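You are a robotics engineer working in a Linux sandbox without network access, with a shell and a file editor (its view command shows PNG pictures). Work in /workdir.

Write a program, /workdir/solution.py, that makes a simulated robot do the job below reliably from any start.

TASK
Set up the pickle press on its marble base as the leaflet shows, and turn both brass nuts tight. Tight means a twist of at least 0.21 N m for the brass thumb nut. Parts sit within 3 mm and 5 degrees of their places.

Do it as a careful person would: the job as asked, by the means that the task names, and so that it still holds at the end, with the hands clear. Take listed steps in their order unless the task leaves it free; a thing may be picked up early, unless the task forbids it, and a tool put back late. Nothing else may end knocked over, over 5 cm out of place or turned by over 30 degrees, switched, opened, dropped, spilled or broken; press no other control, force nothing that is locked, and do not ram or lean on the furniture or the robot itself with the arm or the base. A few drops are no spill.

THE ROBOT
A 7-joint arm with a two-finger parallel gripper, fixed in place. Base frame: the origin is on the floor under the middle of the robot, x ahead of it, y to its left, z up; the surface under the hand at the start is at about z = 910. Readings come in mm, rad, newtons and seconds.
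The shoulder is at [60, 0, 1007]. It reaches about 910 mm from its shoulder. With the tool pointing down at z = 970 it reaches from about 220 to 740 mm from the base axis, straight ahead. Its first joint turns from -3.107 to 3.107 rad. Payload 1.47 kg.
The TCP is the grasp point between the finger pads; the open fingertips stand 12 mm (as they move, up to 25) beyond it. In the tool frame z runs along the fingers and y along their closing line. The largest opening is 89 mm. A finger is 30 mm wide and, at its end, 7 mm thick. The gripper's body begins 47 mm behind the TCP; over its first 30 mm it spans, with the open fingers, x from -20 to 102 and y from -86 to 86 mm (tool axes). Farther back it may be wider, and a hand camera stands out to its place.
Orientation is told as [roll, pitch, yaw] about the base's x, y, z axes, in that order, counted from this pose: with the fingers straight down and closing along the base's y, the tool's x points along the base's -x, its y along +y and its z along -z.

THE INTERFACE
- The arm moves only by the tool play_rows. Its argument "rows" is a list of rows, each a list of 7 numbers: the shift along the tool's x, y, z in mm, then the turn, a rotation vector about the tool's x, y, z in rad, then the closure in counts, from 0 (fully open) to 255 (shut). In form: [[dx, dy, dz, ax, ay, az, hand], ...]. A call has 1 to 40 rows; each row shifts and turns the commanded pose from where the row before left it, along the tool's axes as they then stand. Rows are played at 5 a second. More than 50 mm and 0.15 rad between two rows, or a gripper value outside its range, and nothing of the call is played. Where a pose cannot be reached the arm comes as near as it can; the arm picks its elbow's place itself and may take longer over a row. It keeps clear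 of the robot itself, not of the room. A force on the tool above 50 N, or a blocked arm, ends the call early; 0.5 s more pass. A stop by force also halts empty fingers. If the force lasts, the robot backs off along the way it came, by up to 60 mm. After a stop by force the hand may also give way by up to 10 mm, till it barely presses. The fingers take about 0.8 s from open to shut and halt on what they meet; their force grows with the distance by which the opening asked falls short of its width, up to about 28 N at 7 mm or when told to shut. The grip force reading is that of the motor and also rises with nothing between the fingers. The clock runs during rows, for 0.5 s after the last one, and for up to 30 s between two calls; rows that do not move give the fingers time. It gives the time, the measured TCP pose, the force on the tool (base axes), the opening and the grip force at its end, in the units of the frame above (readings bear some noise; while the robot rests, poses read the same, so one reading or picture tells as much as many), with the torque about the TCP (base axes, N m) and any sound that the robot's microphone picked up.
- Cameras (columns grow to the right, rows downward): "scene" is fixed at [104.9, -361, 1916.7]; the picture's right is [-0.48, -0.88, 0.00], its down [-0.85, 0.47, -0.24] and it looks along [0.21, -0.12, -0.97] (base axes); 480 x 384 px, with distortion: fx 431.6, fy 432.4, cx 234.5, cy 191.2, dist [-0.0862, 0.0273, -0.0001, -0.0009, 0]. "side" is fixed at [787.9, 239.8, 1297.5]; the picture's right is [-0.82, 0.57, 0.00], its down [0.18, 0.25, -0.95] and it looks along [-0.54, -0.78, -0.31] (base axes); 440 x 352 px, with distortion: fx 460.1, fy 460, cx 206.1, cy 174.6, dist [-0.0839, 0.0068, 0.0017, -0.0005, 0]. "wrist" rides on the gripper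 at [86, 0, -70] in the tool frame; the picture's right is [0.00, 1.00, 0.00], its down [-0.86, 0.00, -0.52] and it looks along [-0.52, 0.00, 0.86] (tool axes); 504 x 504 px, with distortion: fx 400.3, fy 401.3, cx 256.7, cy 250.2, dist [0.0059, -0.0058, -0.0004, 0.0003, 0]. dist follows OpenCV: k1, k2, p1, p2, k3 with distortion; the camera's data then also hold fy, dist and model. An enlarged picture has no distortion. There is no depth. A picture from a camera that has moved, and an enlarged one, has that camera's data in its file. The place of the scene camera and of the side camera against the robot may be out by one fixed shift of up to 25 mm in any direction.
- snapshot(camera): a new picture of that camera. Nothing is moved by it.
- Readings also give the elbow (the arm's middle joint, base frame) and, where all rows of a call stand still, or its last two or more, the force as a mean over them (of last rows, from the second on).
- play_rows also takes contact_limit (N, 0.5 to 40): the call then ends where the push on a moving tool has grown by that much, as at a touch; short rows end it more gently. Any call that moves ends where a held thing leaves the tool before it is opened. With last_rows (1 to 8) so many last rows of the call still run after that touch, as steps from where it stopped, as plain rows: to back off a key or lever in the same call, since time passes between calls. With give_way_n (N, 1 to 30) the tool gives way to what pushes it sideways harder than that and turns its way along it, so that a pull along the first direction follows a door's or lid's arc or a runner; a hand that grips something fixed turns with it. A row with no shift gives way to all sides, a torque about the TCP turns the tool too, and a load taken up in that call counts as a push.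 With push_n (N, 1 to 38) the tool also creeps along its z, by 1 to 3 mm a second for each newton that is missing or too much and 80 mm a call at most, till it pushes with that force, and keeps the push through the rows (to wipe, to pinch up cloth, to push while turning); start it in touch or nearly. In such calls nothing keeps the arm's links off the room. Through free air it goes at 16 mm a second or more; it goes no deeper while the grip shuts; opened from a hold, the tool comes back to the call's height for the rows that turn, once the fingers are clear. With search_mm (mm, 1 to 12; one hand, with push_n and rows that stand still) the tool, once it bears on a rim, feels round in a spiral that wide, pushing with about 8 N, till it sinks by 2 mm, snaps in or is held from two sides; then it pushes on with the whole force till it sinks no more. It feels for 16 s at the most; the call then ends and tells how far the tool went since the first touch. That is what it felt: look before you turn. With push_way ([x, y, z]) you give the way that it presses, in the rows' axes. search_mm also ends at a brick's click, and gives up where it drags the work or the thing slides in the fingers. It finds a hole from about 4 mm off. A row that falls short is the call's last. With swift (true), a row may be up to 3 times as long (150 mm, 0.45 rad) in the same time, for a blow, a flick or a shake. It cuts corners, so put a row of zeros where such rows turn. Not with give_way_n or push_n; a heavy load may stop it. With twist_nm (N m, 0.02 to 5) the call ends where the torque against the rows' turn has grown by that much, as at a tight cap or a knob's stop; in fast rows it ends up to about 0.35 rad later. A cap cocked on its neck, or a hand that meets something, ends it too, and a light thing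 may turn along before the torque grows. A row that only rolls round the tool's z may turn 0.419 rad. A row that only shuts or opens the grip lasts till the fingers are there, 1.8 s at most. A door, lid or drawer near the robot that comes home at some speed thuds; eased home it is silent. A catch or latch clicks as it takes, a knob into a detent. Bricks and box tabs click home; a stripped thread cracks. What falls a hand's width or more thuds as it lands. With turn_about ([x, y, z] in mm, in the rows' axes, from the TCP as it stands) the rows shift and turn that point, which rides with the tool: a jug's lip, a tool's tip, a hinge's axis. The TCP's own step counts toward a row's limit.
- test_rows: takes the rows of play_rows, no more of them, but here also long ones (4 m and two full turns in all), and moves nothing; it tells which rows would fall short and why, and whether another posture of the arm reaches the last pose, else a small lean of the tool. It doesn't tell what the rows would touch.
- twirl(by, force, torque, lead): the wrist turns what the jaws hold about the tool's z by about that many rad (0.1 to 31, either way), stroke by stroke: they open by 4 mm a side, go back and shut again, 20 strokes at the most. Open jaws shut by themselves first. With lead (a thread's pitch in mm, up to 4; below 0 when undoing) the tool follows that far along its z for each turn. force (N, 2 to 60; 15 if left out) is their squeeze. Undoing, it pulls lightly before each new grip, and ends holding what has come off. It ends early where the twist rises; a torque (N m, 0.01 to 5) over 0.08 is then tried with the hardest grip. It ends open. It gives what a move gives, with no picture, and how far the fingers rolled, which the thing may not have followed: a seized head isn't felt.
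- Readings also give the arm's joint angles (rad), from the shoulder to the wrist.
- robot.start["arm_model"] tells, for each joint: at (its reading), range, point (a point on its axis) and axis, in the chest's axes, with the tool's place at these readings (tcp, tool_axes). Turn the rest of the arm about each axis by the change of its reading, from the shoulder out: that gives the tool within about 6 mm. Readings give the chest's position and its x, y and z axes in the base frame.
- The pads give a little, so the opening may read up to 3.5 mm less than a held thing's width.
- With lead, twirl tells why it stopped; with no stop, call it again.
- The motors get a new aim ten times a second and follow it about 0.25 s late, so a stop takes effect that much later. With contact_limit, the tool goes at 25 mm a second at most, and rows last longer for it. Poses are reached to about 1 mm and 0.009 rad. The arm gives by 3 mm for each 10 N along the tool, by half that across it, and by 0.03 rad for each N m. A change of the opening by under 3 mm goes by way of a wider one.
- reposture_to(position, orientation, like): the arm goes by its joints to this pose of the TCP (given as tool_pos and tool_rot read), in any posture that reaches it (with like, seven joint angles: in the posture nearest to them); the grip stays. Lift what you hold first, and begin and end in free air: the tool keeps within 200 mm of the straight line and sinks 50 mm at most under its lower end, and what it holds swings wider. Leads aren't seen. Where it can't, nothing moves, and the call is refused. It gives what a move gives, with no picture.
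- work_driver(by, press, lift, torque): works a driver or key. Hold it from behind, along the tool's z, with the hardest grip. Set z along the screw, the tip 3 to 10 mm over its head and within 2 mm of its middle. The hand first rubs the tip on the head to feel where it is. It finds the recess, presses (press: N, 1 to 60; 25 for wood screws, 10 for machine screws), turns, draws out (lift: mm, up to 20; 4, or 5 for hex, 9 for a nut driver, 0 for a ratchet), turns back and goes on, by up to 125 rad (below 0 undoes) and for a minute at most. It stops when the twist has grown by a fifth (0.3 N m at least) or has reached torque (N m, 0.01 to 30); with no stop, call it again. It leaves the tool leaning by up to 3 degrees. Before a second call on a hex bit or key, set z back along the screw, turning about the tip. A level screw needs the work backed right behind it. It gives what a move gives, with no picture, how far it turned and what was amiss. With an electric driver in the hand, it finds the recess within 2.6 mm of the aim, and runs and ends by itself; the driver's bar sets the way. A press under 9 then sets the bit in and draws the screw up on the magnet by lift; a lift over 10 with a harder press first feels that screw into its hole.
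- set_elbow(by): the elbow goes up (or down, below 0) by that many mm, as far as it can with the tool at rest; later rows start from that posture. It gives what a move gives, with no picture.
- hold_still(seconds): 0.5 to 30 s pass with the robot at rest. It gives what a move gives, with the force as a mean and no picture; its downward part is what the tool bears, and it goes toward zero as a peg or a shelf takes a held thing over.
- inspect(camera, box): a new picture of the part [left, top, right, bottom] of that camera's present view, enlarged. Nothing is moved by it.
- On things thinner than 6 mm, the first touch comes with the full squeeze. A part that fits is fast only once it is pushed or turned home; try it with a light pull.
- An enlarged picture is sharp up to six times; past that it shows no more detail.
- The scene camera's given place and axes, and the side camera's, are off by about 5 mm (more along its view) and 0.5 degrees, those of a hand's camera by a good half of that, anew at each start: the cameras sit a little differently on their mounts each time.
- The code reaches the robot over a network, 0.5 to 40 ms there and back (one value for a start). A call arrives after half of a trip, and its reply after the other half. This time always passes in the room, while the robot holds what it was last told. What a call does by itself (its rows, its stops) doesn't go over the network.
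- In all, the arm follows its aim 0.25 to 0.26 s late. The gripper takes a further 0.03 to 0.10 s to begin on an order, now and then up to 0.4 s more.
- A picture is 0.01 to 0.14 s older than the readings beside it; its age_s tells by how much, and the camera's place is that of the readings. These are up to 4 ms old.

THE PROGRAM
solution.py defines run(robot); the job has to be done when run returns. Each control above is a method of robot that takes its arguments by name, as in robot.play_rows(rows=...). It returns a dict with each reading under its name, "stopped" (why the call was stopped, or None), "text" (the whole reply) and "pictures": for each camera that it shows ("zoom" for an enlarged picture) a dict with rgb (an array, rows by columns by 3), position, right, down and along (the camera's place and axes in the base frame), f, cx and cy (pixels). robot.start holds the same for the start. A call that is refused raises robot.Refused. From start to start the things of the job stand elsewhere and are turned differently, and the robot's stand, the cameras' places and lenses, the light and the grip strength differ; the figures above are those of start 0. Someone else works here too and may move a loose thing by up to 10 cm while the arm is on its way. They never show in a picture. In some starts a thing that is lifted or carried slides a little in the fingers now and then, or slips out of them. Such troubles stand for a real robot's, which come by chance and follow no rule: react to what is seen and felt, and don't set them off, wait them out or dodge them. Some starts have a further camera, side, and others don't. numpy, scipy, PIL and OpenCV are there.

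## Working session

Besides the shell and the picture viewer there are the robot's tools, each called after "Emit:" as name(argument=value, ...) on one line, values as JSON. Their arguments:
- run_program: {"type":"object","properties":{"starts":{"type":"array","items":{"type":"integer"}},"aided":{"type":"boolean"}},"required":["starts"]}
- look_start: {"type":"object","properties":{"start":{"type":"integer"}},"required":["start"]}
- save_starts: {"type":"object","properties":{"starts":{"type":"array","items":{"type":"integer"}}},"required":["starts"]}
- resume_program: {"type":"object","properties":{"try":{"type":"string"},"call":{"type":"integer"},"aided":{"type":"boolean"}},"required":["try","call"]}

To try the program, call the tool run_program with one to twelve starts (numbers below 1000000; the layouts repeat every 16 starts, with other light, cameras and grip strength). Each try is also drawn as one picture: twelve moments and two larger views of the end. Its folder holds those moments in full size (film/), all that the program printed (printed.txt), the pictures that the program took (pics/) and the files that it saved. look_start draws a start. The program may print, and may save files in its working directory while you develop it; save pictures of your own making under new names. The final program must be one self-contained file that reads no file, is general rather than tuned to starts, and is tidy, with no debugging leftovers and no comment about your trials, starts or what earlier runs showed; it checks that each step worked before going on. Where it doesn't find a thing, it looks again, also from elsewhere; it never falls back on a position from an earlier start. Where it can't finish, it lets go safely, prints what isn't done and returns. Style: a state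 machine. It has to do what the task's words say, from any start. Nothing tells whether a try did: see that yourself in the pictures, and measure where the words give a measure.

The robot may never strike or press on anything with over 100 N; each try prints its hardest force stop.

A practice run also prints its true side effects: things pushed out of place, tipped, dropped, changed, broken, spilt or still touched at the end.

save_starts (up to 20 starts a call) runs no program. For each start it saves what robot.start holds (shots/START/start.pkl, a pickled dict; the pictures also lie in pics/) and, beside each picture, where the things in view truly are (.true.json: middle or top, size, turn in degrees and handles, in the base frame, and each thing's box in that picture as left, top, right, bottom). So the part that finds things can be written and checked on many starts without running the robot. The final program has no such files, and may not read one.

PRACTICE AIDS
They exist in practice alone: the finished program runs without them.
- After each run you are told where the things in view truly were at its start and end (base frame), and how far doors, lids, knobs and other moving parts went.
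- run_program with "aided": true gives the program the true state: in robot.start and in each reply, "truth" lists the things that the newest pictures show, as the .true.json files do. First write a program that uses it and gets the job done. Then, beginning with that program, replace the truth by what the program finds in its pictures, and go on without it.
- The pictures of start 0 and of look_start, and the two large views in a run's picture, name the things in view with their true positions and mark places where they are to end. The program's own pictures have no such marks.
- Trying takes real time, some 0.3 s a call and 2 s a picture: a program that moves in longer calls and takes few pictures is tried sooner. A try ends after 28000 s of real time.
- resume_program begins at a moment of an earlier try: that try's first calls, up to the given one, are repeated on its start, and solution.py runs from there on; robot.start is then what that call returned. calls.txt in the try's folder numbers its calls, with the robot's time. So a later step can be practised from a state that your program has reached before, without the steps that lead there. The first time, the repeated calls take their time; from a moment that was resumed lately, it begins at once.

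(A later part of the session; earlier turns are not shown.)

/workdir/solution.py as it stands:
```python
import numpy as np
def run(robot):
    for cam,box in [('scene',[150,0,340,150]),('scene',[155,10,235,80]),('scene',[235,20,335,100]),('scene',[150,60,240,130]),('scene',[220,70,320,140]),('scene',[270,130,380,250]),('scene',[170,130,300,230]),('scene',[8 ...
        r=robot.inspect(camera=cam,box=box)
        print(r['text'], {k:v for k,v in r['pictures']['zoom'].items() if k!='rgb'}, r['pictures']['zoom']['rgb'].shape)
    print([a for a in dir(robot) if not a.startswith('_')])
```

Emit:
run_program(starts=[3], aided=true)

```text
start 3: the program ran to its end; ended at 1 s after 11 calls; force stops 0; side effects: none; picture: runs/002_start3/film.png
truly, at the start (base frame, mm): press base middle [389.0, -502.0, 985.0], turned -135.0 degrees; drip dish middle [594.0, -370.0, 934.0], turned -135.0 degrees; cucumber basket middle [472.0, -330.0, 955.0], turned -135.0 degrees; wooden pressing plate middle [312.0, -672.0, 940.0], turned -135.0 degrees; green pressing block middle [248.0, -616.0, 942.0], turned -135.0 degrees; cross bar middle [196.0, -695.0, 939.0], turned -45.0 degrees; brass thumb nut middle [226.0, -549.0, 930.0], turned -135.0 degrees; brass thumb nut middle [175.0, -584.0, 930.0], turned -1.0 degrees; dish board middle [537.0, -353.0, 916.0], turned -135.0 degrees; pickling cucumber middle [795.0, -68.0, 934.0], turned -177.0 degrees
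truly, at the end (base frame, mm): press base middle [389.0, -502.0, 985.0], turned -135.0 degrees; drip dish middle [594.0, -370.0, 934.0], turned -135.0 degrees; cucumber basket middle [472.0, -330.0, 955.0], turned -135.0 degrees; wooden pressing plate middle [312.0, -672.0, 940.0], turned -135.0 degrees; green pressing block middle [248.0, -616.0, 942.0], turned -135.0 degrees; cross bar middle [196.0, -695.0, 939.0], turned -45.0 degrees; brass thumb nut middle [226.0, -549.0, 930.0], turned -135.0 degrees; brass thumb nut middle [175.0, -584.0, 930.0], turned -1.0 degrees; dish board middle [537.0, -353.0, 916.0], turned -135.0 degrees; pickling cucumber middle [795.0, -68.0, 934.0], turned -177.0 degrees
-0.388 ]), 'along': array([ 0.2957, -0.2512, -0.9217]), 'f': 2223.7, 'cx': -0.0, 'cy': 811.3, 'age_s': 0.1} (384, 480, 3)
5.29 times; it has an f, cx and cy of its own {'position': array([  67.5, -220.1, 1857.5]), 'right': array([-0.6474, -0.7621,  0.    ]), 'down': array([-0.7024,  0.5967, -0.388 ]), 'along': array([ 0.2957, -0.2512, -0.9217]), 'f': 2513.8, 'cx': 450.6, 'cy': 702.9, 'age_s': 0.073} (384, 480, 3)
4.76 times; it has an f, cx and cy of its own {'position': array([  67.5, -220.1, 1857.5]), 'right': array([-0.6474, -0.7621,  0.    ]), 'down': array([-0.7024,  0.5967, -0.388 ]), 'along': array([ 0.2957, -0.2512, -0.9217]), 'f': 2263.5, 'cx': 69.2, 'cy': 604.1, 'age_s': 0.057} (384, 480, 3)
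3.17 times; it has an f, cx and cy of its own {'position': array([  67.5, -220.1, 1857.5]), 'right': array([-0.6474, -0.7621,  0.    ]), 'down': array([-0.7024,  0.5967, -0.388 ]), 'along': array([ 0.2957, -0.2512, -0.9217]), 'f': 1509.0, 'cx': -49.9, 'cy': 195.7, 'age_s': 0.097} (384, 480, 3)
3.68 times; it has an f, cx and cy of its own {'position': array([  67.5, -220.1, 1857.5]), 'right': array([-0.6474, -0.7621,  0.    ]), 'down': array([-0.7024,  0.5967, -0.388 ]), 'along': array([ 0.2957, -0.2512, -0.9217]), 'f': 1749.7, 'cx': 237.9, 'cy': 233.3, 'age_s': 0.08} (384, 480, 3)
3.17 times; it has an f, cx and cy of its own {'position': array([  67.5, -220.1, 1857.5]), 'right': array([-0.6474, -0.7621,  0.    ]), 'down': array([-0.7024,  0.5967, -0.388 ]), 'along': array([ 0.2957, -0.2512, -0.9217]), 'f': 1509.0, 'cx': 542.5, 'cy': 260.0, 'age_s': 0.054} (384, 480, 3)
1.72 times; it has an f, cx and cy of its own {'position': array([ 727.1,  270.6, 1263.2]), 'right': array([-0.8794,  0.4761,  0.    ]), 'down': array([ 0.1192,  0.2201, -0.9682]), 'along': array([-0.461 , -0.8514, -0.2503]), 'f': 789.5, 'cx': 421.7, 'cy': 201.6, 'age_s': 0.068} (351, 440, 3)
2.49 times; it has an f, cx and cy of its own {'position': array([ 727.1,  270.6, 1263.2]), 'right': array([-0.8794,  0.4761,  0.    ]), 'down': array([ 0.1192,  0.2201, -0.9682]), 'along': array([-0.461 , -0.8514, -0.2503]), 'f': 1143.9, 'cx': 298.1, 'cy': 111.7, 'age_s': 0.041} (351, 440, 3)
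2.27 times; it has an f, cx and cy of its own {'position': array([ 727.1,  270.6, 1263.2]), 'right': array([-0.8794,  0.4761,  0.    ]), 'down': array([ 0.1192,  0.2201, -0.9682]), 'along': array([-0.461 , -0.8514, -0.2503]), 'f': 1043.6, 'cx': 385.0, 'cy': -79.4, 'age_s': 0.081} (351, 440, 3)
['Refused', 'start']
```

Emit:
look_start(start=3)

```text
time_s: 0.0
tool_pos: [462.6, -185.5, 1188.2]
tool_rot: [0.0, 0.0, 0.0]
wrist_force: [0.4, 0.9, 0.4]
wrist_torque: [0.02, 0.0, 0.02]
width: 88.8
gripper_force: 0.0
joint angles: [-0.443, -0.033, 0.01, 1.436, 0.0, 1.738, 2.709]
elbow: [98.6, -19.6, 1299.0]
chest position: [-0.1, 0.1, 1007.0]
chest axes: [[1.0, 0.0002, 0.0], [-0.0002, 1.0, 0.0], [0.0, 0.0, 1.0]]
pictures: runs/003_start3/pics/000_scene.png, runs/003_start3/pics/000_wrist.png, runs/003_start3/pics/000_side.png
```

```bash
cd /workdir; ls runs/002_start3 runs/002_start3/*; cat runs/002_start3/calls.txt; cat > mont.py <<'E'
import sys, cv2, numpy as np
out=sys.argv[1]; n=int(sys.argv[2]); w=int(sys.argv[3]); fs=sys.argv[4:]
ims=[]
for f in fs:
    im=cv2.imread(f); s=w/im.shape[1]; im=cv2.resize(im,None,fx=s,fy=s,interpolation=cv2.INTER_CUBIC if s>1 else cv2.INTER_AREA)
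    cv2.putText(im,f.split('/')[-1][:-4],(3,14),0,0.5,(0,255,255),1)
    ims.append(im)
h=max(i.shape[0] for i in ims)
ims=[cv2.copyMakeBorder(i,0,h-i.shape[0],0,w-i.shape[1],0) for i in ims]
while len(ims)%n: ims.append(np.zeros_like(ims[0]))
cv2.imwrite(out,np.vstack([np.hstack(ims[i:i+n]) for i in range(0,len(ims),n)]))
E
python3 mont.py /tmp/m.png 2 800 runs/002_start3/pics/00[2-5]_zoom.png; python3 mont.py /tmp/m2.png 3 600 runs/002_start3/pics/00[6-9]_zoom.png runs/002_start3/pics/01*_zoom.png
```

```text
runs/002_start3/calls.txt
runs/002_start3/film.png
runs/002_start3/printed.txt
runs/002_start3/solution.py

runs/002_start3:
calls.txt
film
film.png
pics
printed.txt
solution.py

runs/002_start3/film:
00_0s.png
01_0s.png
02_0s.png
03_0s.png
04_0s.png
05_0s.png
06_1s.png
07_1s.png
08_1s.png
09_1s.png
10_1s.png
11_1s.png

runs/002_start3/pics:
000_scene.json
000_scene.png
000_side.json
000_side.png
000_wrist.json
000_wrist.png
001_zoom.json
001_zoom.png
002_zoom.json
002_zoom.png
003_zoom.json
003_zoom.png
004_zoom.json
004_zoom.png
005_zoom.json
005_zoom.png
006_zoom.json
006_zoom.png
007_zoom.json
007_zoom.png
008_zoom.json
008_zoom.png
009_zoom.json
009_zoom.png
010_zoom.json
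010_zoom.png
011_zoom.json
011_zoom.png
1 0.1 s inspect
2 0.1 s inspect
3 0.2 s inspect
4 0.2 s inspect
5 0.2 s inspect
6 0.3 s inspect
7 0.3 s inspect
8 0.4 s inspect
9 0.4 s inspect
10 0.5 s inspect
11 0.5 s inspect
```

View /tmp/m.png

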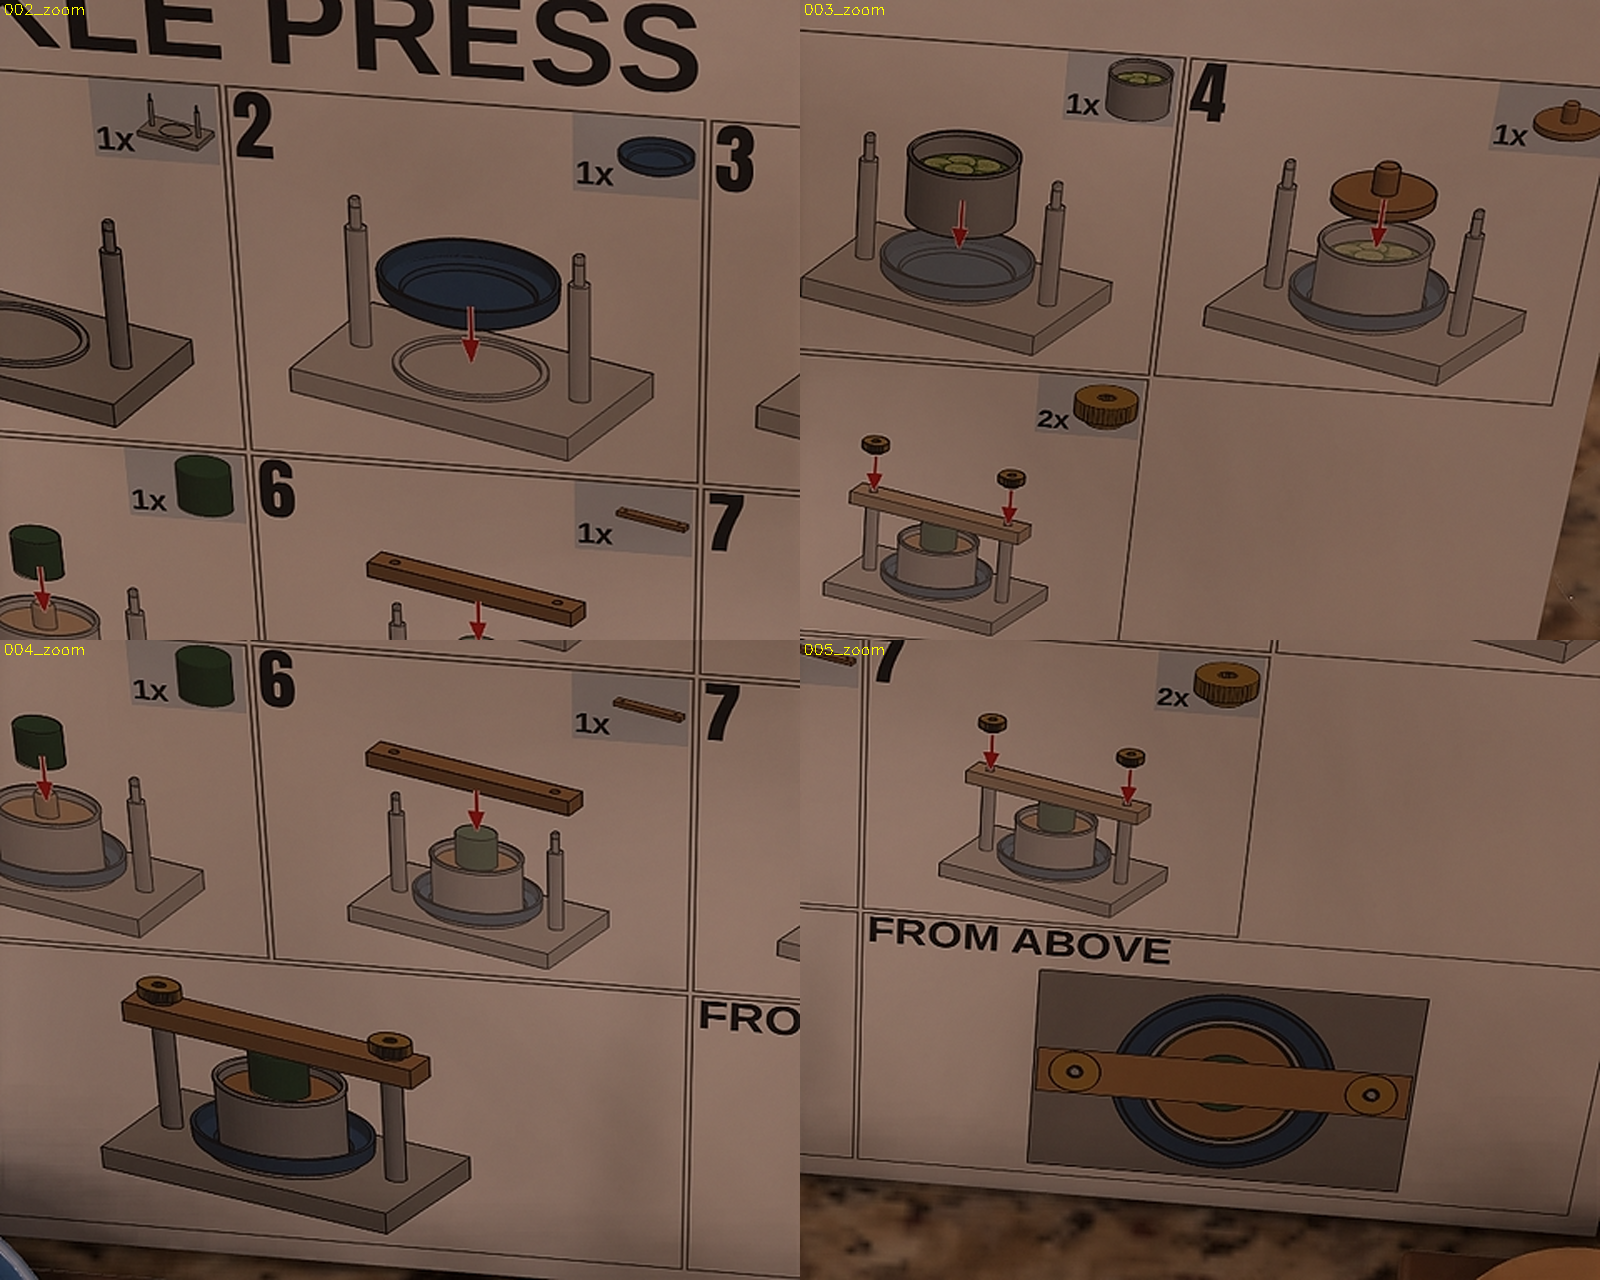

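View /tmp/m2.png

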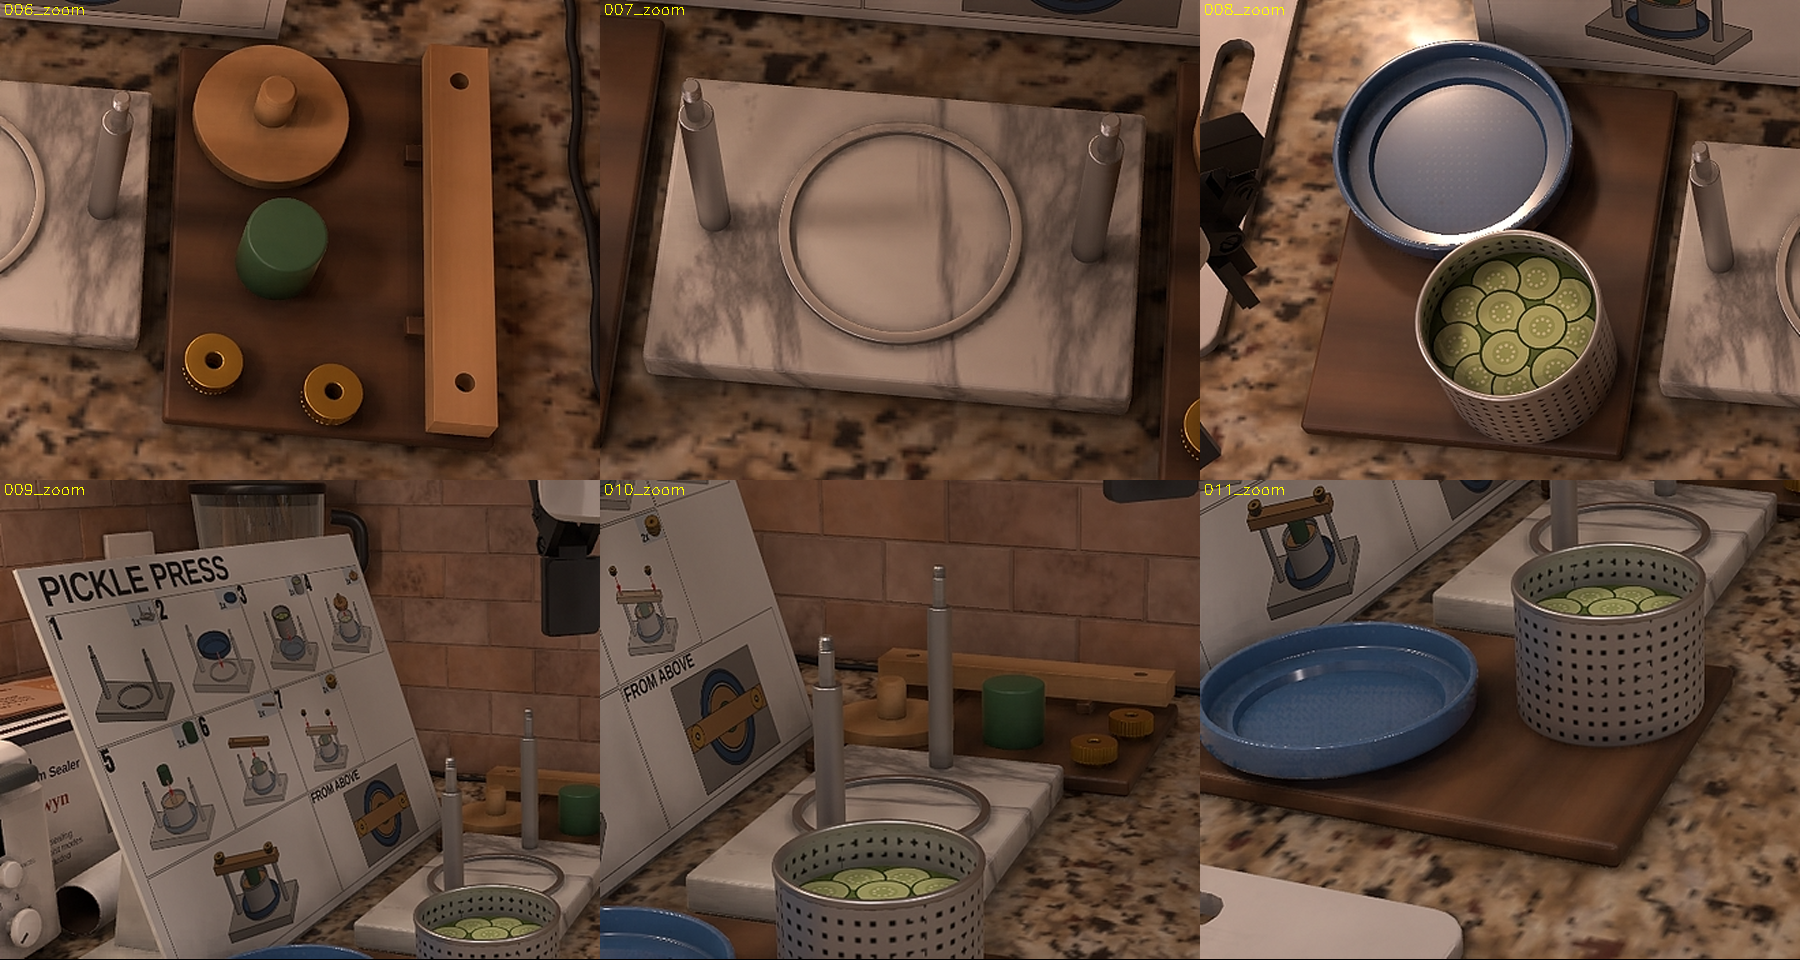

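```bash
cd /workdir; python3 mont.py /tmp/m.png 2 900 runs/003_start3/pics/000_scene.png runs/003_start3/pics/000_side.png; cat runs/002_start3/printed.txt | head -5; python3 - <<'E'
import pickle, numpy as np
for s in range(16):
    d=pickle.load(open(f'shots/{s}/start.pkl','rb'))
    print(s,d['joint angles'],d['tool_pos'],d['pictures']['wrist']['f'],d['pictures']['scene']['f'],d['pictures']['side']['position'], d['chest position'], np.round(d['pictures']['wrist']['position']-d['tool_pos'],1), d['pictures']['wrist']['along'])
E
```

```text
2.48 times; it has an f, cx and cy of its own {'position': array([  67.5, -220.1, 1857.5]), 'right': array([-0.6474, -0.7621,  0.    ]), 'down': array([-0.7024,  0.5967, -0.388 ]), 'along': array([ 0.2957, -0.2512, -0.9217]), 'f': 1180.6, 'cx': 212.9, 'cy': 484.3, 'age_s': 0.086} (384, 480, 3)
5.34 times; it has an f, cx and cy of its own {'position': array([  67.5, -220.1, 1857.5]), 'right': array([-0.6474, -0.7621,  0.    ]), 'down': array([-0.7024,  0.5967, -0.388 ]), 'along': array([ 0.2957, -0.2512, -0.9217]), 'f': 2536.4, 'cx': 453.3, 'cy': 978.9, 'age_s': 0.06} (384, 480, 3)
4.68 times; it has an f, cx and cy of its own {'position': array([  67.5, -220.1, 1857.5]), 'right': array([-0.6474, -0.7621,  0.    ]), 'down': array([-0.7024,  0.5967, -0.388 ]), 'along': array([ 0.2957, -0.2512, -0.9217]), 'f': 2223.7, 'cx': -0.0, 'cy': 811.3, 'age_s': 0.1} (384, 480, 3)
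5.29 times; it has an f, cx and cy of its own {'position': array([  67.5, -220.1, 1857.5]), 'right': array([-0.6474, -0.7621,  0.    ]), 'down': array([-0.7024,  0.5967, -0.388 ]), 'along': array([ 0.2957, -0.2512, -0.9217]), 'f': 2513.8, 'cx': 450.6, 'cy': 702.9, 'age_s': 0.073} (384, 480, 3)
4.76 times; it has an f, cx and cy of its own {'position': array([  67.5, -220.1, 1857.5]), 'right': array([-0.6474, -0.7621,  0.    ]), 'down': array([-0.7024,  0.5967, -0.388 ]), 'along': array([ 0.2957, -0.2512, -0.9217]), 'f': 2263.5, 'cx': 69.2, 'cy': 604.1, 'age_s': 0.057} (384, 480, 3)
0 [-0.632, -0.326, 0.091, 1.536, 0.031, 1.93, 2.608] [346.3, -156.0, 1247.3] 400.3 431.6 [ 787.9  239.8 1297.5] [0.1, 0.1, 1007.1] [-85.8   0.1  70. ] [ 5.173e-01 -6.000e-04 -8.558e-01]
1 [-1.613, -0.318, 0.0, 1.478, 0.0, 1.981, 1.529] [46.9, -317.0, 1262.7] 400.3 415.3 [ 601.7  319.  1349.9] [-0.0, 0.0, 1006.9] [-85.4  -0.1  69.7] [ 5.173e-01  8.000e-04 -8.558e-01]
2 [-1.637, -0.15, -0.038, 1.45, -0.007, 1.841, 1.463] [16.2, -391.0, 1224.2] 400.3 427.9 [ 522.1  341.1 1323.2] [0.0, 0.0, 1007.1] [-87.    0.3  69.9] [ 5.175e-01  4.000e-04 -8.557e-01]
3 [-0.443, -0.033, 0.01, 1.436, 0.0, 1.738, 2.709] [462.6, -185.5, 1188.2] 400.3 475.3 [ 727.1  270.6 1263.2] [-0.1, 0.1, 1007.0] [-85.5   0.1  70. ] [ 0.5163  0.0016 -0.8564]
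4 [-1.915, -0.148, -0.005, 1.539, 0.0, 1.751, 1.222] [-79.8, -383.3, 1195.0] 400.3 416.3 [ 527.2  339.6 1444. ] [0.0, -0.0, 1007.1] [-86.8   0.1  69.9] [ 5.191e-01  3.000e-04 -8.547e-01]
5 [-0.991, -0.229, 0.0, 1.445, 0.0, 1.923, 2.149] [254.3, -297.8, 1248.7] 400.3 411.6 [ 724.4  334.3 1327.6] [0.0, -0.0, 1006.8] [-85.6  -0.1  69.7] [ 0.5169 -0.0014 -0.8561]
6 [1.248, -0.183, 0.019, 1.401, 0.003, 1.923, -1.874] [168.7, 352.8, 1248.9] 400.3 475.3 [-369.2  500.8 1299.8] [-0.1, 0.0, 1007.0] [-86.5  -0.9  70. ] [ 5.164e-01  3.000e-04 -8.563e-01]
7 [-0.977, -0.272, -0.005, 1.564, 0.0, 1.852, 2.159] [256.9, -295.6, 1225.9] 400.3 471.6 [ 452.3  417.8 1387.6] [0.1, 0.1, 1007.0] [-85.5   0.2  69.7] [ 0.5182  0.0013 -0.8552]
8 [-0.607, -0.314, -0.082, 1.696, -0.026, 1.758, 2.45] [329.6, -235.7, 1194.7] 400.3 441.0 [ 892.3  570.  1417.1] [-0.1, -0.1, 1007.1] [-85.5  -0.6  69.9] [ 5.171e-01  2.000e-04 -8.559e-01]
9 [-1.004, -0.34, -0.042, 1.829, -0.014, 1.653, 2.098] [238.2, -316.3, 1159.0] 400.3 362.9 [ 613.3  359.  1380.7] [0.1, -0.0, 1006.9] [-86.7   0.9  70. ] [ 5.167e-01 -5.000e-04 -8.562e-01]
10 [-1.576, -0.934, 0.557, 1.944, 0.487, 2.004, 2.136] [311.9, -73.9, 1176.1] 400.3 475.3 [ 717.2  748.8 1320.4] [0.1, 0.2, 1007.0] [-86.   -1.   69.9] [ 0.5149 -0.0009 -0.8573]
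11 [-1.211, -0.073, -0.058, 1.382, -0.003, 1.831, 1.873] [182.9, -399.5, 1219.7] 400.3 332.0 [ 686.   252.3 1328.5] [-0.1, -0.1, 1007.1] [-86.1   1.   70. ] [ 5.174e-01 -5.000e-04 -8.557e-01]
12 [-0.628, -0.201, 0.01, 1.457, 0.002, 1.885, 2.524] [362.3, -214.3, 1237.3] 400.3 460.5 [  76.6  706.7 1241.4] [-0.3, 0.0, 1007.0] [-87.   -0.5  69.9] [ 5.174e-01  2.000e-04 -8.558e-01]
13 [-1.503, -0.099, -0.005, 1.525, 0.0, 1.714, 1.634] [87.2, -426.3, 1182.7] 400.3 413.8 [ 567.3  255.6 1326.5] [-0.0, 0.0, 1006.9] [-86.9   0.4  69.8] [ 0.5155 -0.0026 -0.8568]
14 [-1.909, -0.147, -0.003, 1.417, 0.0, 1.869, 1.23] [-70.3, -367.2, 1232.7] 400.3 475.3 [ 336.9  402.7 1411.1] [0.0, -0.0, 1006.8] [-86.6  -0.7  69.9] [ 0.5178  0.0013 -0.8555]
15 [-1.777, -0.621, 0.764, 1.545, 0.466, 2.028, 2.246] [371.2, -124.0, 1234.0] 400.3 420.9 [ -39.8  601.9 1433. ] [-0.3, -0.0, 1007.0] [-86.3  -0.7  70.1] [ 0.5168 -0.0011 -0.8561]
```

View /tmp/m.png

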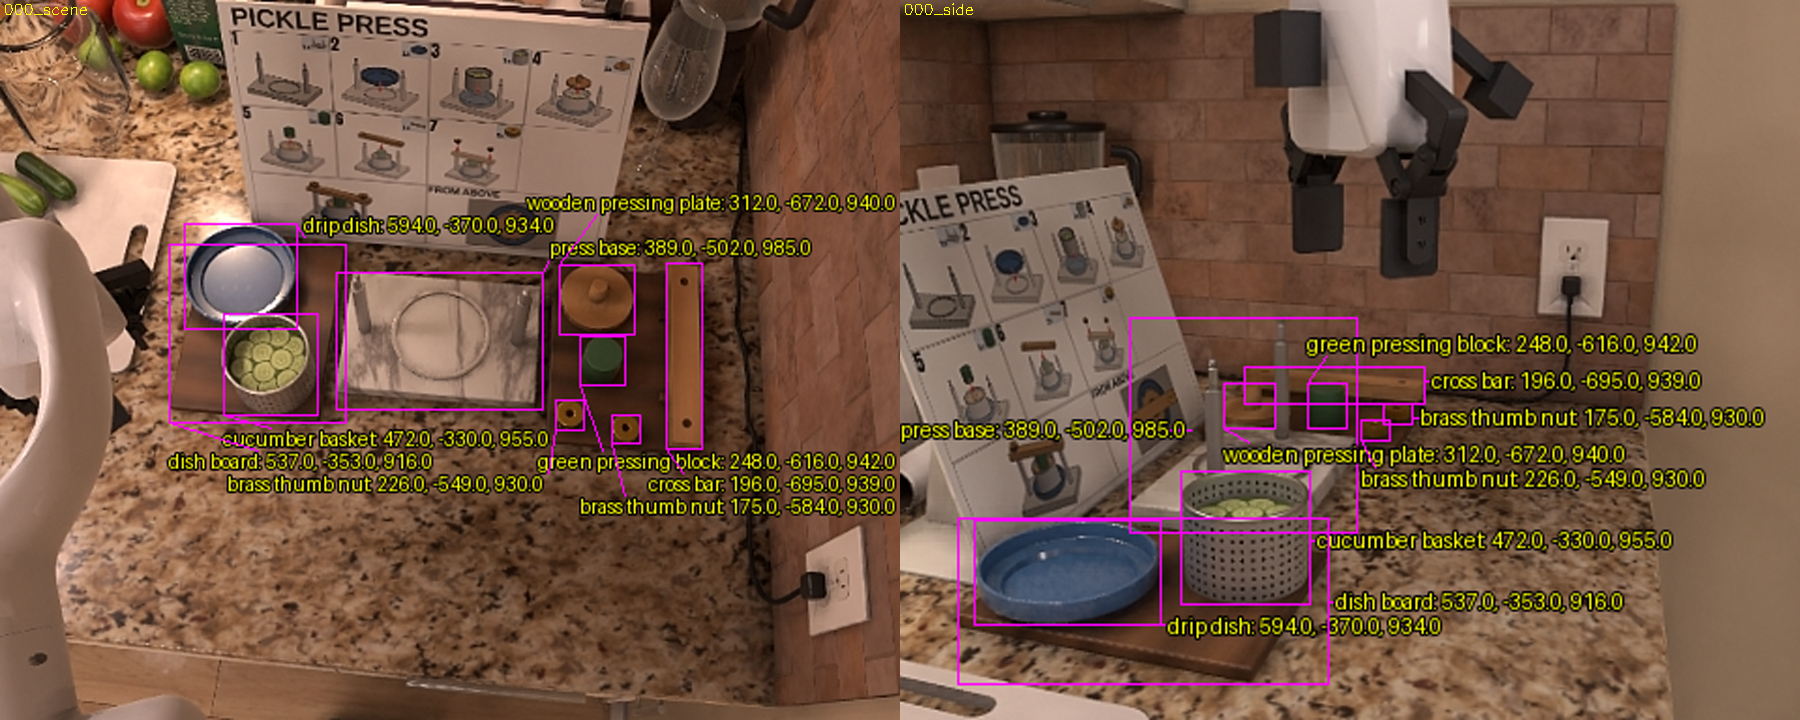

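View /workdir/runs/002_start3/film.png

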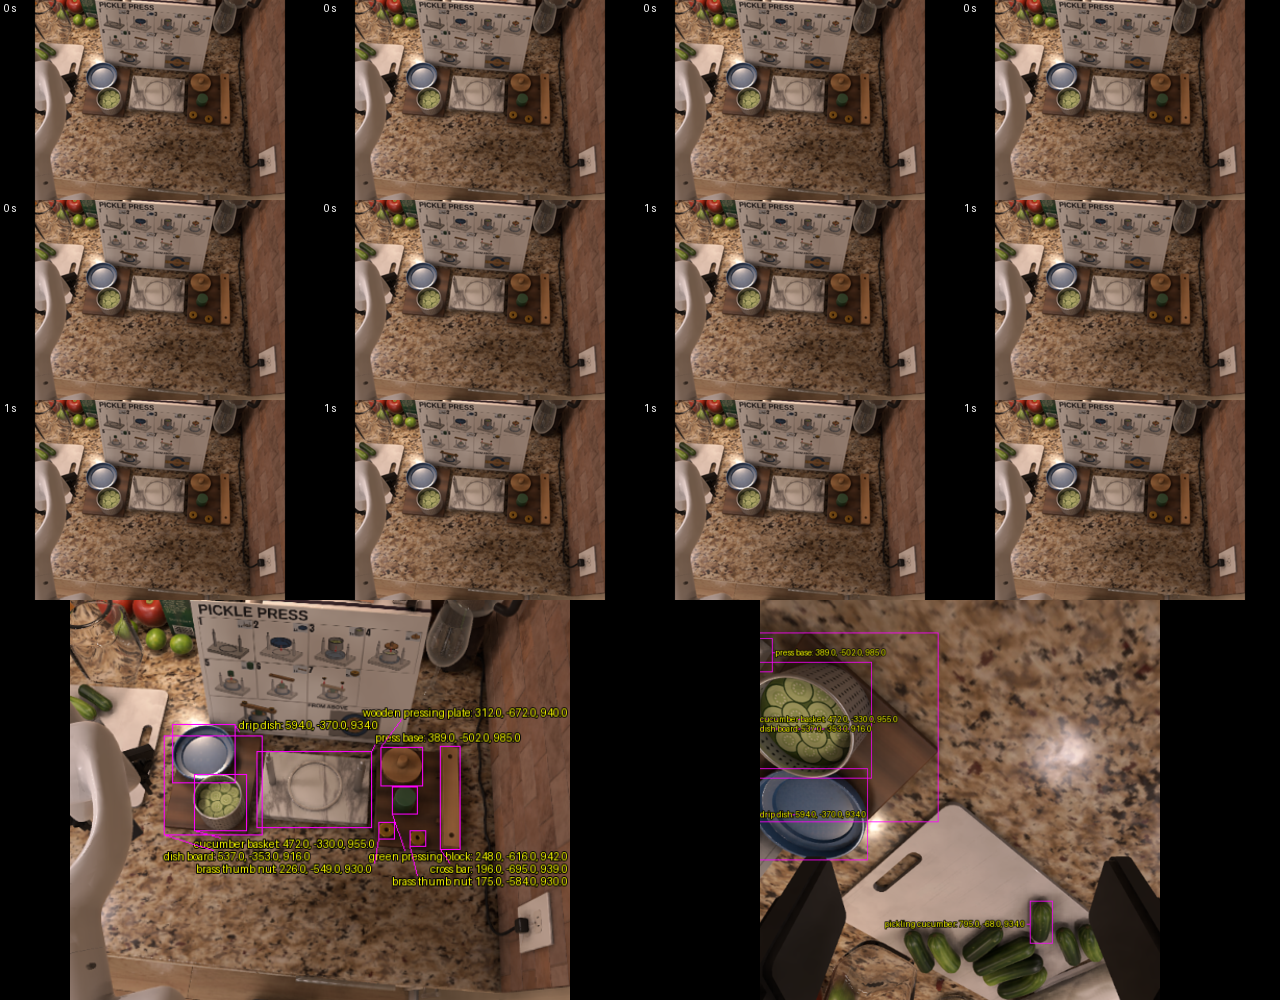

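```bash
mkdir -p /workdir/dev; cd /workdir; cat > dev/lib0.py <<'E'
import numpy as np, pickle, cv2
from scipy.spatial.transform import Rotation as Rot
R0=np.diag([-1.,1.,-1.])
def orient(yaw,lean=0.0):
    return Rot.from_euler('z',yaw).as_matrix()@Rot.from_euler('y',-lean).as_matrix()@R0
class Arm:
    def __init__(s,robot):
        s.r=robot; s.last=robot.start; s.hand=0; s.log=[]
    @property
    def p(s): return np.array(s.last['tool_pos'],float)
    @property
    def R(s): return Rot.from_euler('xyz',s.last['tool_rot']).as_matrix()@R0
    def rows(s,p,R,step=40,turn=0.14):
        p0,Ra=s.p,s.R
        w=Rot.from_matrix(Ra.T@R).as_rotvec()
        n=int(max(1,np.ceil(np.linalg.norm(p-p0)/step),np.ceil(np.linalg.norm(w)/turn)))
        out=[]
        for i in range(n):
            Ri=Ra@Rot.from_rotvec(w*i/n).as_matrix()
            out.append([*map(float,Ri.T@(p-p0)/n),*map(float,w/n),s.hand])
        return out
    def play(s,rows,**k):
        s.last=s.r.play_rows(rows=rows,**k); return s.last
    def move(s,p,R=None,step=40,turn=0.14,still=1,quiet=False,**k):
        p=np.array(p,float); R=s.R if R is None else R
        rows=s.rows(p,R,step,turn)+[[0,0,0,0,0,0,s.hand]]*still
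        while rows:
            r=s.play(rows[:40],**k); rows=rows[40:]
            if r['stopped']: break
        if not quiet: print('move',np.round(p,1),'err',np.round(s.p-p,1),np.round(Rot.from_matrix(s.R@R.T).as_rotvec(),3),'q',r['joint angles'],'F',r['wrist_force'],'w',r['width'],r['stopped'],list(r.get('pictures',{})))
        return r
    def grip(s,h,n=1):
        s.hand=h; r=s.play([[0,0,0,0,0,0,h]]*n); print('grip',h,r['width'],r['gripper_force'],r['wrist_force'],r['stopped']); return r
    def snap(s,cam='wrist',box=None,tag=''):
        r=s.r.snapshot(camera=cam) if box is None else s.r.inspect(camera=cam,box=[int(b) for b in box])
        pic=r['pictures'][cam if box is None else 'zoom']
        s.log.append(dict(tag=tag,cam=cam,pic=pic,p=s.p,R=s.R,truth=r.get('truth'),width=s.last['width'],q=s.last['joint angles']))
        return pic
    def save(s,name='log.pkl'):
        pickle.dump(s.log,open(name,'wb'))
def project(pic,P):
    d=np.asarray(P,float)-pic['position']
    z=d@pic['along']
    return np.stack([pic['cx']+pic['f']*(d@pic['right'])/z,pic['cy']+pic.get('fy',pic['f'])*(d@pic['down'])/z],-1)
rad=np.radians
E
cat > dev/e1.py <<'E'
def run(robot):
    a=Arm(robot)
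    print(robot.start['truth'])
    r=a.move([380,-230,1200],orient(0))
    print(r['text']); print(r.keys())
    for yaw in (0,60,150):
        a.move([380,-230,1150],orient(rad(yaw/2+ (0 if yaw<100 else 30))))
        a.move([380,-230,1150],orient(rad(yaw)))
        p=a.snap('side',tag='hand')
        c=project(p,a.p+[0,0,90])
        a.snap('side',[max(0,c[0]-125),max(0,c[1]-100),c[0]+125,max(0,c[1]-100)+200],tag='hand')
        if yaw==60:
            a.grip(255); a.snap('side',[max(0,c[0]-125),max(0,c[1]-100),c[0]+125,max(0,c[1]-100)+200],tag='hand'); a.snap(); 
            for h in (220,200,150,100,50,0): a.grip(h)
    a.move([380,-230,1200],orient(rad(60)))
    a.move([330,-330,1200],orient(rad(-20)))
    a.move([300,-400,1200],orient(rad(-45))); a.snap()
    a.move([340,-450,1130],orient(rad(-45))); a.snap()
    a.move([240,-520,1100],orient(rad(-45))); a.snap()
    a.move([240,-520,1150],orient(rad(-45)))
    a.move([480,-320,1120],orient(rad(-20))); a.snap()
    print(robot.test_rows(rows=a.rows(np.array([312,-672,950.]),orient(rad(-45)),step=1000,turn=3))['text'])
    print(robot.test_rows(rows=a.rows(np.array([312,-672,950.]),orient(rad(-45),rad(15)),step=1000,turn=3)))
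    a.save()
E
cat dev/lib0.py dev/e1.py > solution.py
```

```text
(no output)
```

Emit:
run_program(starts=[3], aided=true)

```text
start 3: the program ran to its end; ended at 32 s after 35 calls; force stops 0; side effects: none; picture: runs/004_start3/film.png
truly, at the start (base frame, mm): press base middle [389.0, -502.0, 985.0], turned -135.0 degrees; drip dish middle [594.0, -370.0, 934.0], turned -135.0 degrees; cucumber basket middle [472.0, -330.0, 955.0], turned -135.0 degrees; wooden pressing plate middle [312.0, -672.0, 940.0], turned -135.0 degrees; green pressing block middle [248.0, -616.0, 942.0], turned -135.0 degrees; cross bar middle [196.0, -695.0, 939.0], turned -45.0 degrees; brass thumb nut middle [226.0, -549.0, 930.0], turned -135.0 degrees; brass thumb nut middle [175.0, -584.0, 930.0], turned -1.0 degrees; dish board middle [537.0, -353.0, 916.0], turned -135.0 degrees; pickling cucumber middle [795.0, -68.0, 934.0], turned -177.0 degrees
truly, at the end (base frame, mm): press base middle [389.0, -502.0, 985.0], turned -135.0 degrees; drip dish middle [594.0, -370.0, 934.0], turned -135.0 degrees; cucumber basket middle [472.0, -330.0, 955.0], turned -135.0 degrees; wooden pressing plate middle [312.0, -672.0, 940.0], turned -135.0 degrees; green pressing block middle [248.0, -616.0, 942.0], turned -135.0 degrees; cross bar middle [196.0, -695.0, 939.0], turned -45.0 degrees; brass thumb nut middle [226.0, -549.0, 930.0], turned -135.0 degrees; brass thumb nut middle [175.0, -584.0, 930.0], turned -1.0 degrees; dish board middle [537.0, -353.0, 916.0], turned -135.0 degrees; pickle press leaflet middle [544.0, -615.0, 1055.0], turned -135.0 degrees; cancel button middle [737.0, -546.0, 987.0], slid to -0.0 (shut 0.0, open 2.0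); browning dial middle [733.0, -543.0, 948.0], turned to 0.0 degrees (shut 0.0, open 250.0); toaster lever middle [789.0, -592.0, 1020.0], slid to -0.0 (shut 0.0, open 48.0); cutting board middle [827.0, -161.0, 915.0], turned -134.0 degrees; pickling cucumber middle [871.0, -262.0, 934.0], turned -165.0 degrees; pickling cucumber middle [849.0, -157.0, 935.0], turned 141.0 degrees
truly, parts that move: bowl cupboard drawer slides from 0 (shut) to 475 (open) mm: 0 at the start, 0 to 0 on the way, 0 at the end; cancel button slides from 0 (shut) to 2 (open) mm: -0 at the start, -0 to -0 on the way, -0 at the end; browning dial turns from 0 (shut) to 250 (open) degrees: 0 at the start, 0 to 0 on the way, 0 at the end; toaster lever slides from 0 (shut) to 48 (open) mm: -0 at the start, -0 to -0 on the way, -0 at the end
': '', 'truth': [{'name': 'press base', 'centre': [389.0, -502.0, 985.0], 'size': [220.0, 145.0, 150.0], 'yaw': -135.0, 'tilt': 0, 'foot_top_z': [910.0, 1060.0]}, {'name': 'drip dish', 'centre': [594.0, -370.0, 934.0], 'size': [130.0, 130.0, 24.0], 'yaw': -135.0, 'tilt': 0, 'foot_top_z': [922.0, 946.0]}, {'name': 'cucumber basket', 'centre': [472.0, -330.0, 955.0], 'size': [93.0, 93.0, 66.0], 'yaw': -135.0, 'tilt': 0, 'foot_top_z': [922.0, 988.0]}, {'name': 'wooden pressing plate', 'centre': [312.0, -672.0, 940.0], 'size': [84.0, 84.0, 37.0], 'yaw': -135.0, 'tilt': 0, 'foot_top_z': [922.0, 959.0]}, {'name': 'green pressing block', 'centre': [248.0, -616.0, 942.0], 'size': [42.0, 42.0, 40.0], 'yaw': -135.0, 'tilt': 0, 'foot_top_z': [922.0, 962.0]}, {'name': 'cross bar', 'centre': [196.0, -695.0, 939.0], 'size': [216.0, 32.0, 18.0], 'yaw': -45.0, 'tilt': 0, 'foot_top_z': [930.0, 948.0]}, {'name': 'brass thumb nut', 'centre': [226.0, -549.0, 930.0], 'size':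 [30.0, 30.0, 16.0], 'yaw': -135.0, 'tilt': 0, 'foot_top_z': [922.0, 938.0]}, {'name': 'brass thumb nut', 'centre': [175.0, -584.0, 930.0], 'size': [30.0, 30.0, 16.0], 'yaw': -1.0, 'tilt': 0, 'foot_top_z': [922.0, 938.0]}, {'name': 'dish board', 'centre': [537.0, -353.0, 916.0], 'size': [170.0, 220.0, 12.0], 'yaw': -135.0, 'tilt': 0, 'foot_top_z': [910.0, 922.0]}, {'name': 'pickle press leaflet', 'centre': [544.0, -615.0, 1055.0], 'size': [420.0, 136.0, 290.0], 'yaw': -135.0, 'tilt': 0, 'foot_top_z': [910.0, 1200.0]}, {'name': 'cancel button', 'centre': [737.0, -546.0, 987.0], 'moves': 'slides', 'axis': [0.75, -0.66, 0.0], 'now': -0.0, 'shut_open': [0.0, 2.0]}, {'name': 'browning dial', 'centre': [733.0, -543.0, 948.0], 'handles': [[731.0, -542.0, 948.0]], 'moves': 'turns', 'axis': [0.75, -0.66, 0.0], 'pivot': [740.0, -550.0, 948.0], 'now': 0.0, 'shut_open': [0.0, 250.0]}, {'name': 'toaster lever', 'centre': [789.0, -592.0, 1020.0], 'handles': [[731.0, -541.0, 1063.0]], 'moves': 'slides', 'axis': [0.0, 0.0, -1.0], 'now': -0.0, 'shut_open': [0.0, 48.0]}, {'name': 'cutting board', 'centre': [827.0, -161.0, 915.0], 'size': [400.0, 290.0, 10.0], 'yaw': -134.0, 'tilt': 0, 'foot_top_z': [910.0, 920.0]}, {'name': 'pickling cucumber', 'centre': [871.0, -262.0, 934.0], 'size': [97.0, 30.0, 29.0], 'yaw': -165.0, 'tilt': 7, 'foot_top_z': [917.0, 951.0]}, {'name': 'pickling cucumber', 'centre': [872.0, -222.0, 935.0], 'size': [93.0, 35.0, 32.0], 'yaw': -157.0, 'tilt': 7, 'foot_top_z': [916.0, 954.0]}], 'pictures': {}}
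```

```bash
cd /workdir; R=runs/004_start3; cut -c1-330 $R/printed.txt | tail -n +2; ls $R $R/pics | grep -v json | tr '\n' ' '; python3 mont.py /tmp/m.png 2 800 $R/pics/*zoom.png;  python3 mont.py /tmp/m2.png 3 600 $R/pics/*wrist.png
```

```text
move [ 380. -230. 1200.] err [ 0.  -1.5  1.1] [0.002 0.    0.   ] q [-0.518, -0.183, -0.091, 1.555, -0.016, 1.77, 2.531] F [-0.5, 0.1, 1.5] w 88.8 None []
time_s: 1.4
tool_pos: [380.0, -231.5, 1201.1]
tool_rot: [0.002, 0.0, 0.0]
wrist_force: [-0.5, 0.1, 1.5]
wrist_torque: [0.0, -0.01, 0.0]
width: 88.8
gripper_force: 0.0
joint angles: [-0.518, -0.183, -0.091, 1.555, -0.016, 1.77, 2.531]
elbow: [53.8, -2.7, 1305.1]
joints allow a turn about the tool's z of: [0.524, -5.76]
chest position: [-0.1, 0.1, 1007.0]
chest axes: [[1.0, 0.0, 0.0], [0.0, 1.0, 0.0], [0.0, 0.0, 1.0]]
dict_keys(['stopped', 'text', 'time_s', 'tool_pos', 'tool_rot', 'wrist_force', 'wrist_torque', 'width', 'gripper_force', 'joint angles', 'elbow', "joints allow a turn about the tool's z of", 'chest position', 'chest axes', 'truth', 'pictures'])
move [ 380. -230. 1150.] err [ 1.6  3.  -1.3] [0. 0. 0.] q [-0.515, -0.25, -0.082, 1.777, -0.021, 1.613, 2.546] F [-0.2, 0.0, 0.4] w 88.8 None []
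move [ 380. -230. 1150.] err [ 0.  -0.5  0.2] [0. 0. 0.] q [-0.517, -0.246, -0.089, 1.772, -0.021, 1.616, 2.538] F [0.3, 0.6, 0.0] w 88.8 None []
move [ 380. -230. 1150.] err [-0.9 -1.1 -0.2] [0.002 0.001 0.002] q [-0.461, -0.25, -0.136, 1.773, -0.033, 1.618, 2.021] F [0.0, 0.3, 0.4] w 88.8 None []
move [ 380. -230. 1150.] err [-1.1  0.3  0.8] [-0.005 -0.005 -0.   ] q [-0.403, -0.26, -0.182, 1.78, -0.047, 1.613, 1.515] F [0.2, 0.5, 0.8] w 88.8 None []
grip 255 0.0 22.4 [-0.6, 0.5, -1.4] None
grip 220 11.6 0.1 [-0.3, -0.6, 0.1] None
grip 200 18.7 0.1 [-0.8, 0.6, 0.0] None
grip 150 36.7 0.0 [1.0, -0.1, 0.2] None
grip 100 53.9 0.1 [-0.4, -0.1, 0.3] None
grip 50 71.9 0.0 [-0.7, -0.9, 0.1] None
grip 0 88.9 0.1 [-0.1, -0.8, -0.8] None
move [ 380. -230. 1150.] err [ 0.1 -0.5 -0.7] [-0.001  0.002 -0.004] q [-0.314, -0.255, -0.253, 1.773, -0.065, 1.618, 0.75] F [-0.2, 0.7, -0.2] w 88.9 None []
move [ 380. -230. 1150.] err [0.6 1.  0.6] [0.    0.    0.002] q [-0.222, -0.262, -0.325, 1.77, -0.084, 1.621, -0.019] F [0.1, -0.1, -0.1] w 88.9 None []
move [ 380. -230. 1200.] err [ 0.1 -1.2 -2.1] [ 0.003  0.002 -0.003] q [-0.394, -0.188, -0.194, 1.566, -0.035, 1.765, 1.506] F [0.2, -0.9, 0.2] w 88.9 None []
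move [ 330. -330. 1200.] err [-0.6  0.4  0.1] [0.003 0.001 0.003] q [-0.588, -0.079, -0.274, 1.447, -0.021, 1.773, 2.62] F [0.2, 0.4, -0.6] w 88.9 None []
move [ 300. -400. 1200.] err [ 0.8 -1.   0.3] [ 0.001 -0.001  0.001] q [-0.686, 0.084, -0.375, 1.267, 0.033, 1.798, 2.871] F [-0.5, 0.4, 0.2] w 88.9 None []
move [ 340. -450. 1130.] err [ 0.7 -1.   0.2] [-0.005  0.002 -0.006] q [-0.702, 0.241, -0.382, 1.29, 0.086, 1.625, 2.862] F [-0.2, 0.2, -0.7] w 88.9 None []
move [ 240. -520. 1100.] err [-1.5  1.1 -0.2] [-0.002  0.002  0.003] q [-0.867, 0.293, -0.471, 1.319, 0.129, 1.557, 2.601] F [-0.2, -1.2, -0.8] w 88.9 None []
move [ 240. -520. 1150.] err [-0.2 -1.9  1.4] [-0.001 -0.006  0.003] q [-0.923, 0.384, -0.476, 1.044, 0.182, 1.749, 2.587] F [0.9, -0.3, -0.6] w 88.9 None []
move [ 480. -320. 1120.] err [ 2.8  3.6 -0.5] [ 0.002  0.005 -0.003] q [-0.438, 0.215, -0.243, 1.342, 0.049, 1.595, 2.819] F [0.3, -0.8, -0.7] w 88.9 None []
would fall short: row 1 (row 1: the arm is stretched; short by 46.0 mm and 0.052 rad; no clear posture reaches the last pose from here; it does with the tool turned by [-0.367, -0.367, 0.0] rad about the base axes)
{'stopped': None, 'text': 'every row is in reach', 'every row is in reach': '', 'truth': [{'name': 'press base', 'centre': [389.0, -502.0, 985.0], 'size': [220.0, 145.0, 150.0], 'yaw': -135.0, 'tilt': 0, 'foot_top_z': [910.0, 1060.0]}, {'name': 'drip dish', 'centre': [594.0, -370.0, 934.0], 'size': [130.0, 130.0, 24.0], 'yaw': -
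runs/004_start3: calls.txt film film.png log.pkl pics printed.txt solution.py  runs/004_start3/pics: 000_scene.png 000_side.png 000_wrist.png 004_side.png 005_zoom.png 009_side.png 010_zoom.png 012_zoom.png 013_wrist.png 024_side.png 025_zoom.png 030_wrist.png 033_wrist.png 035_wrist.png 039_wrist.png 
```

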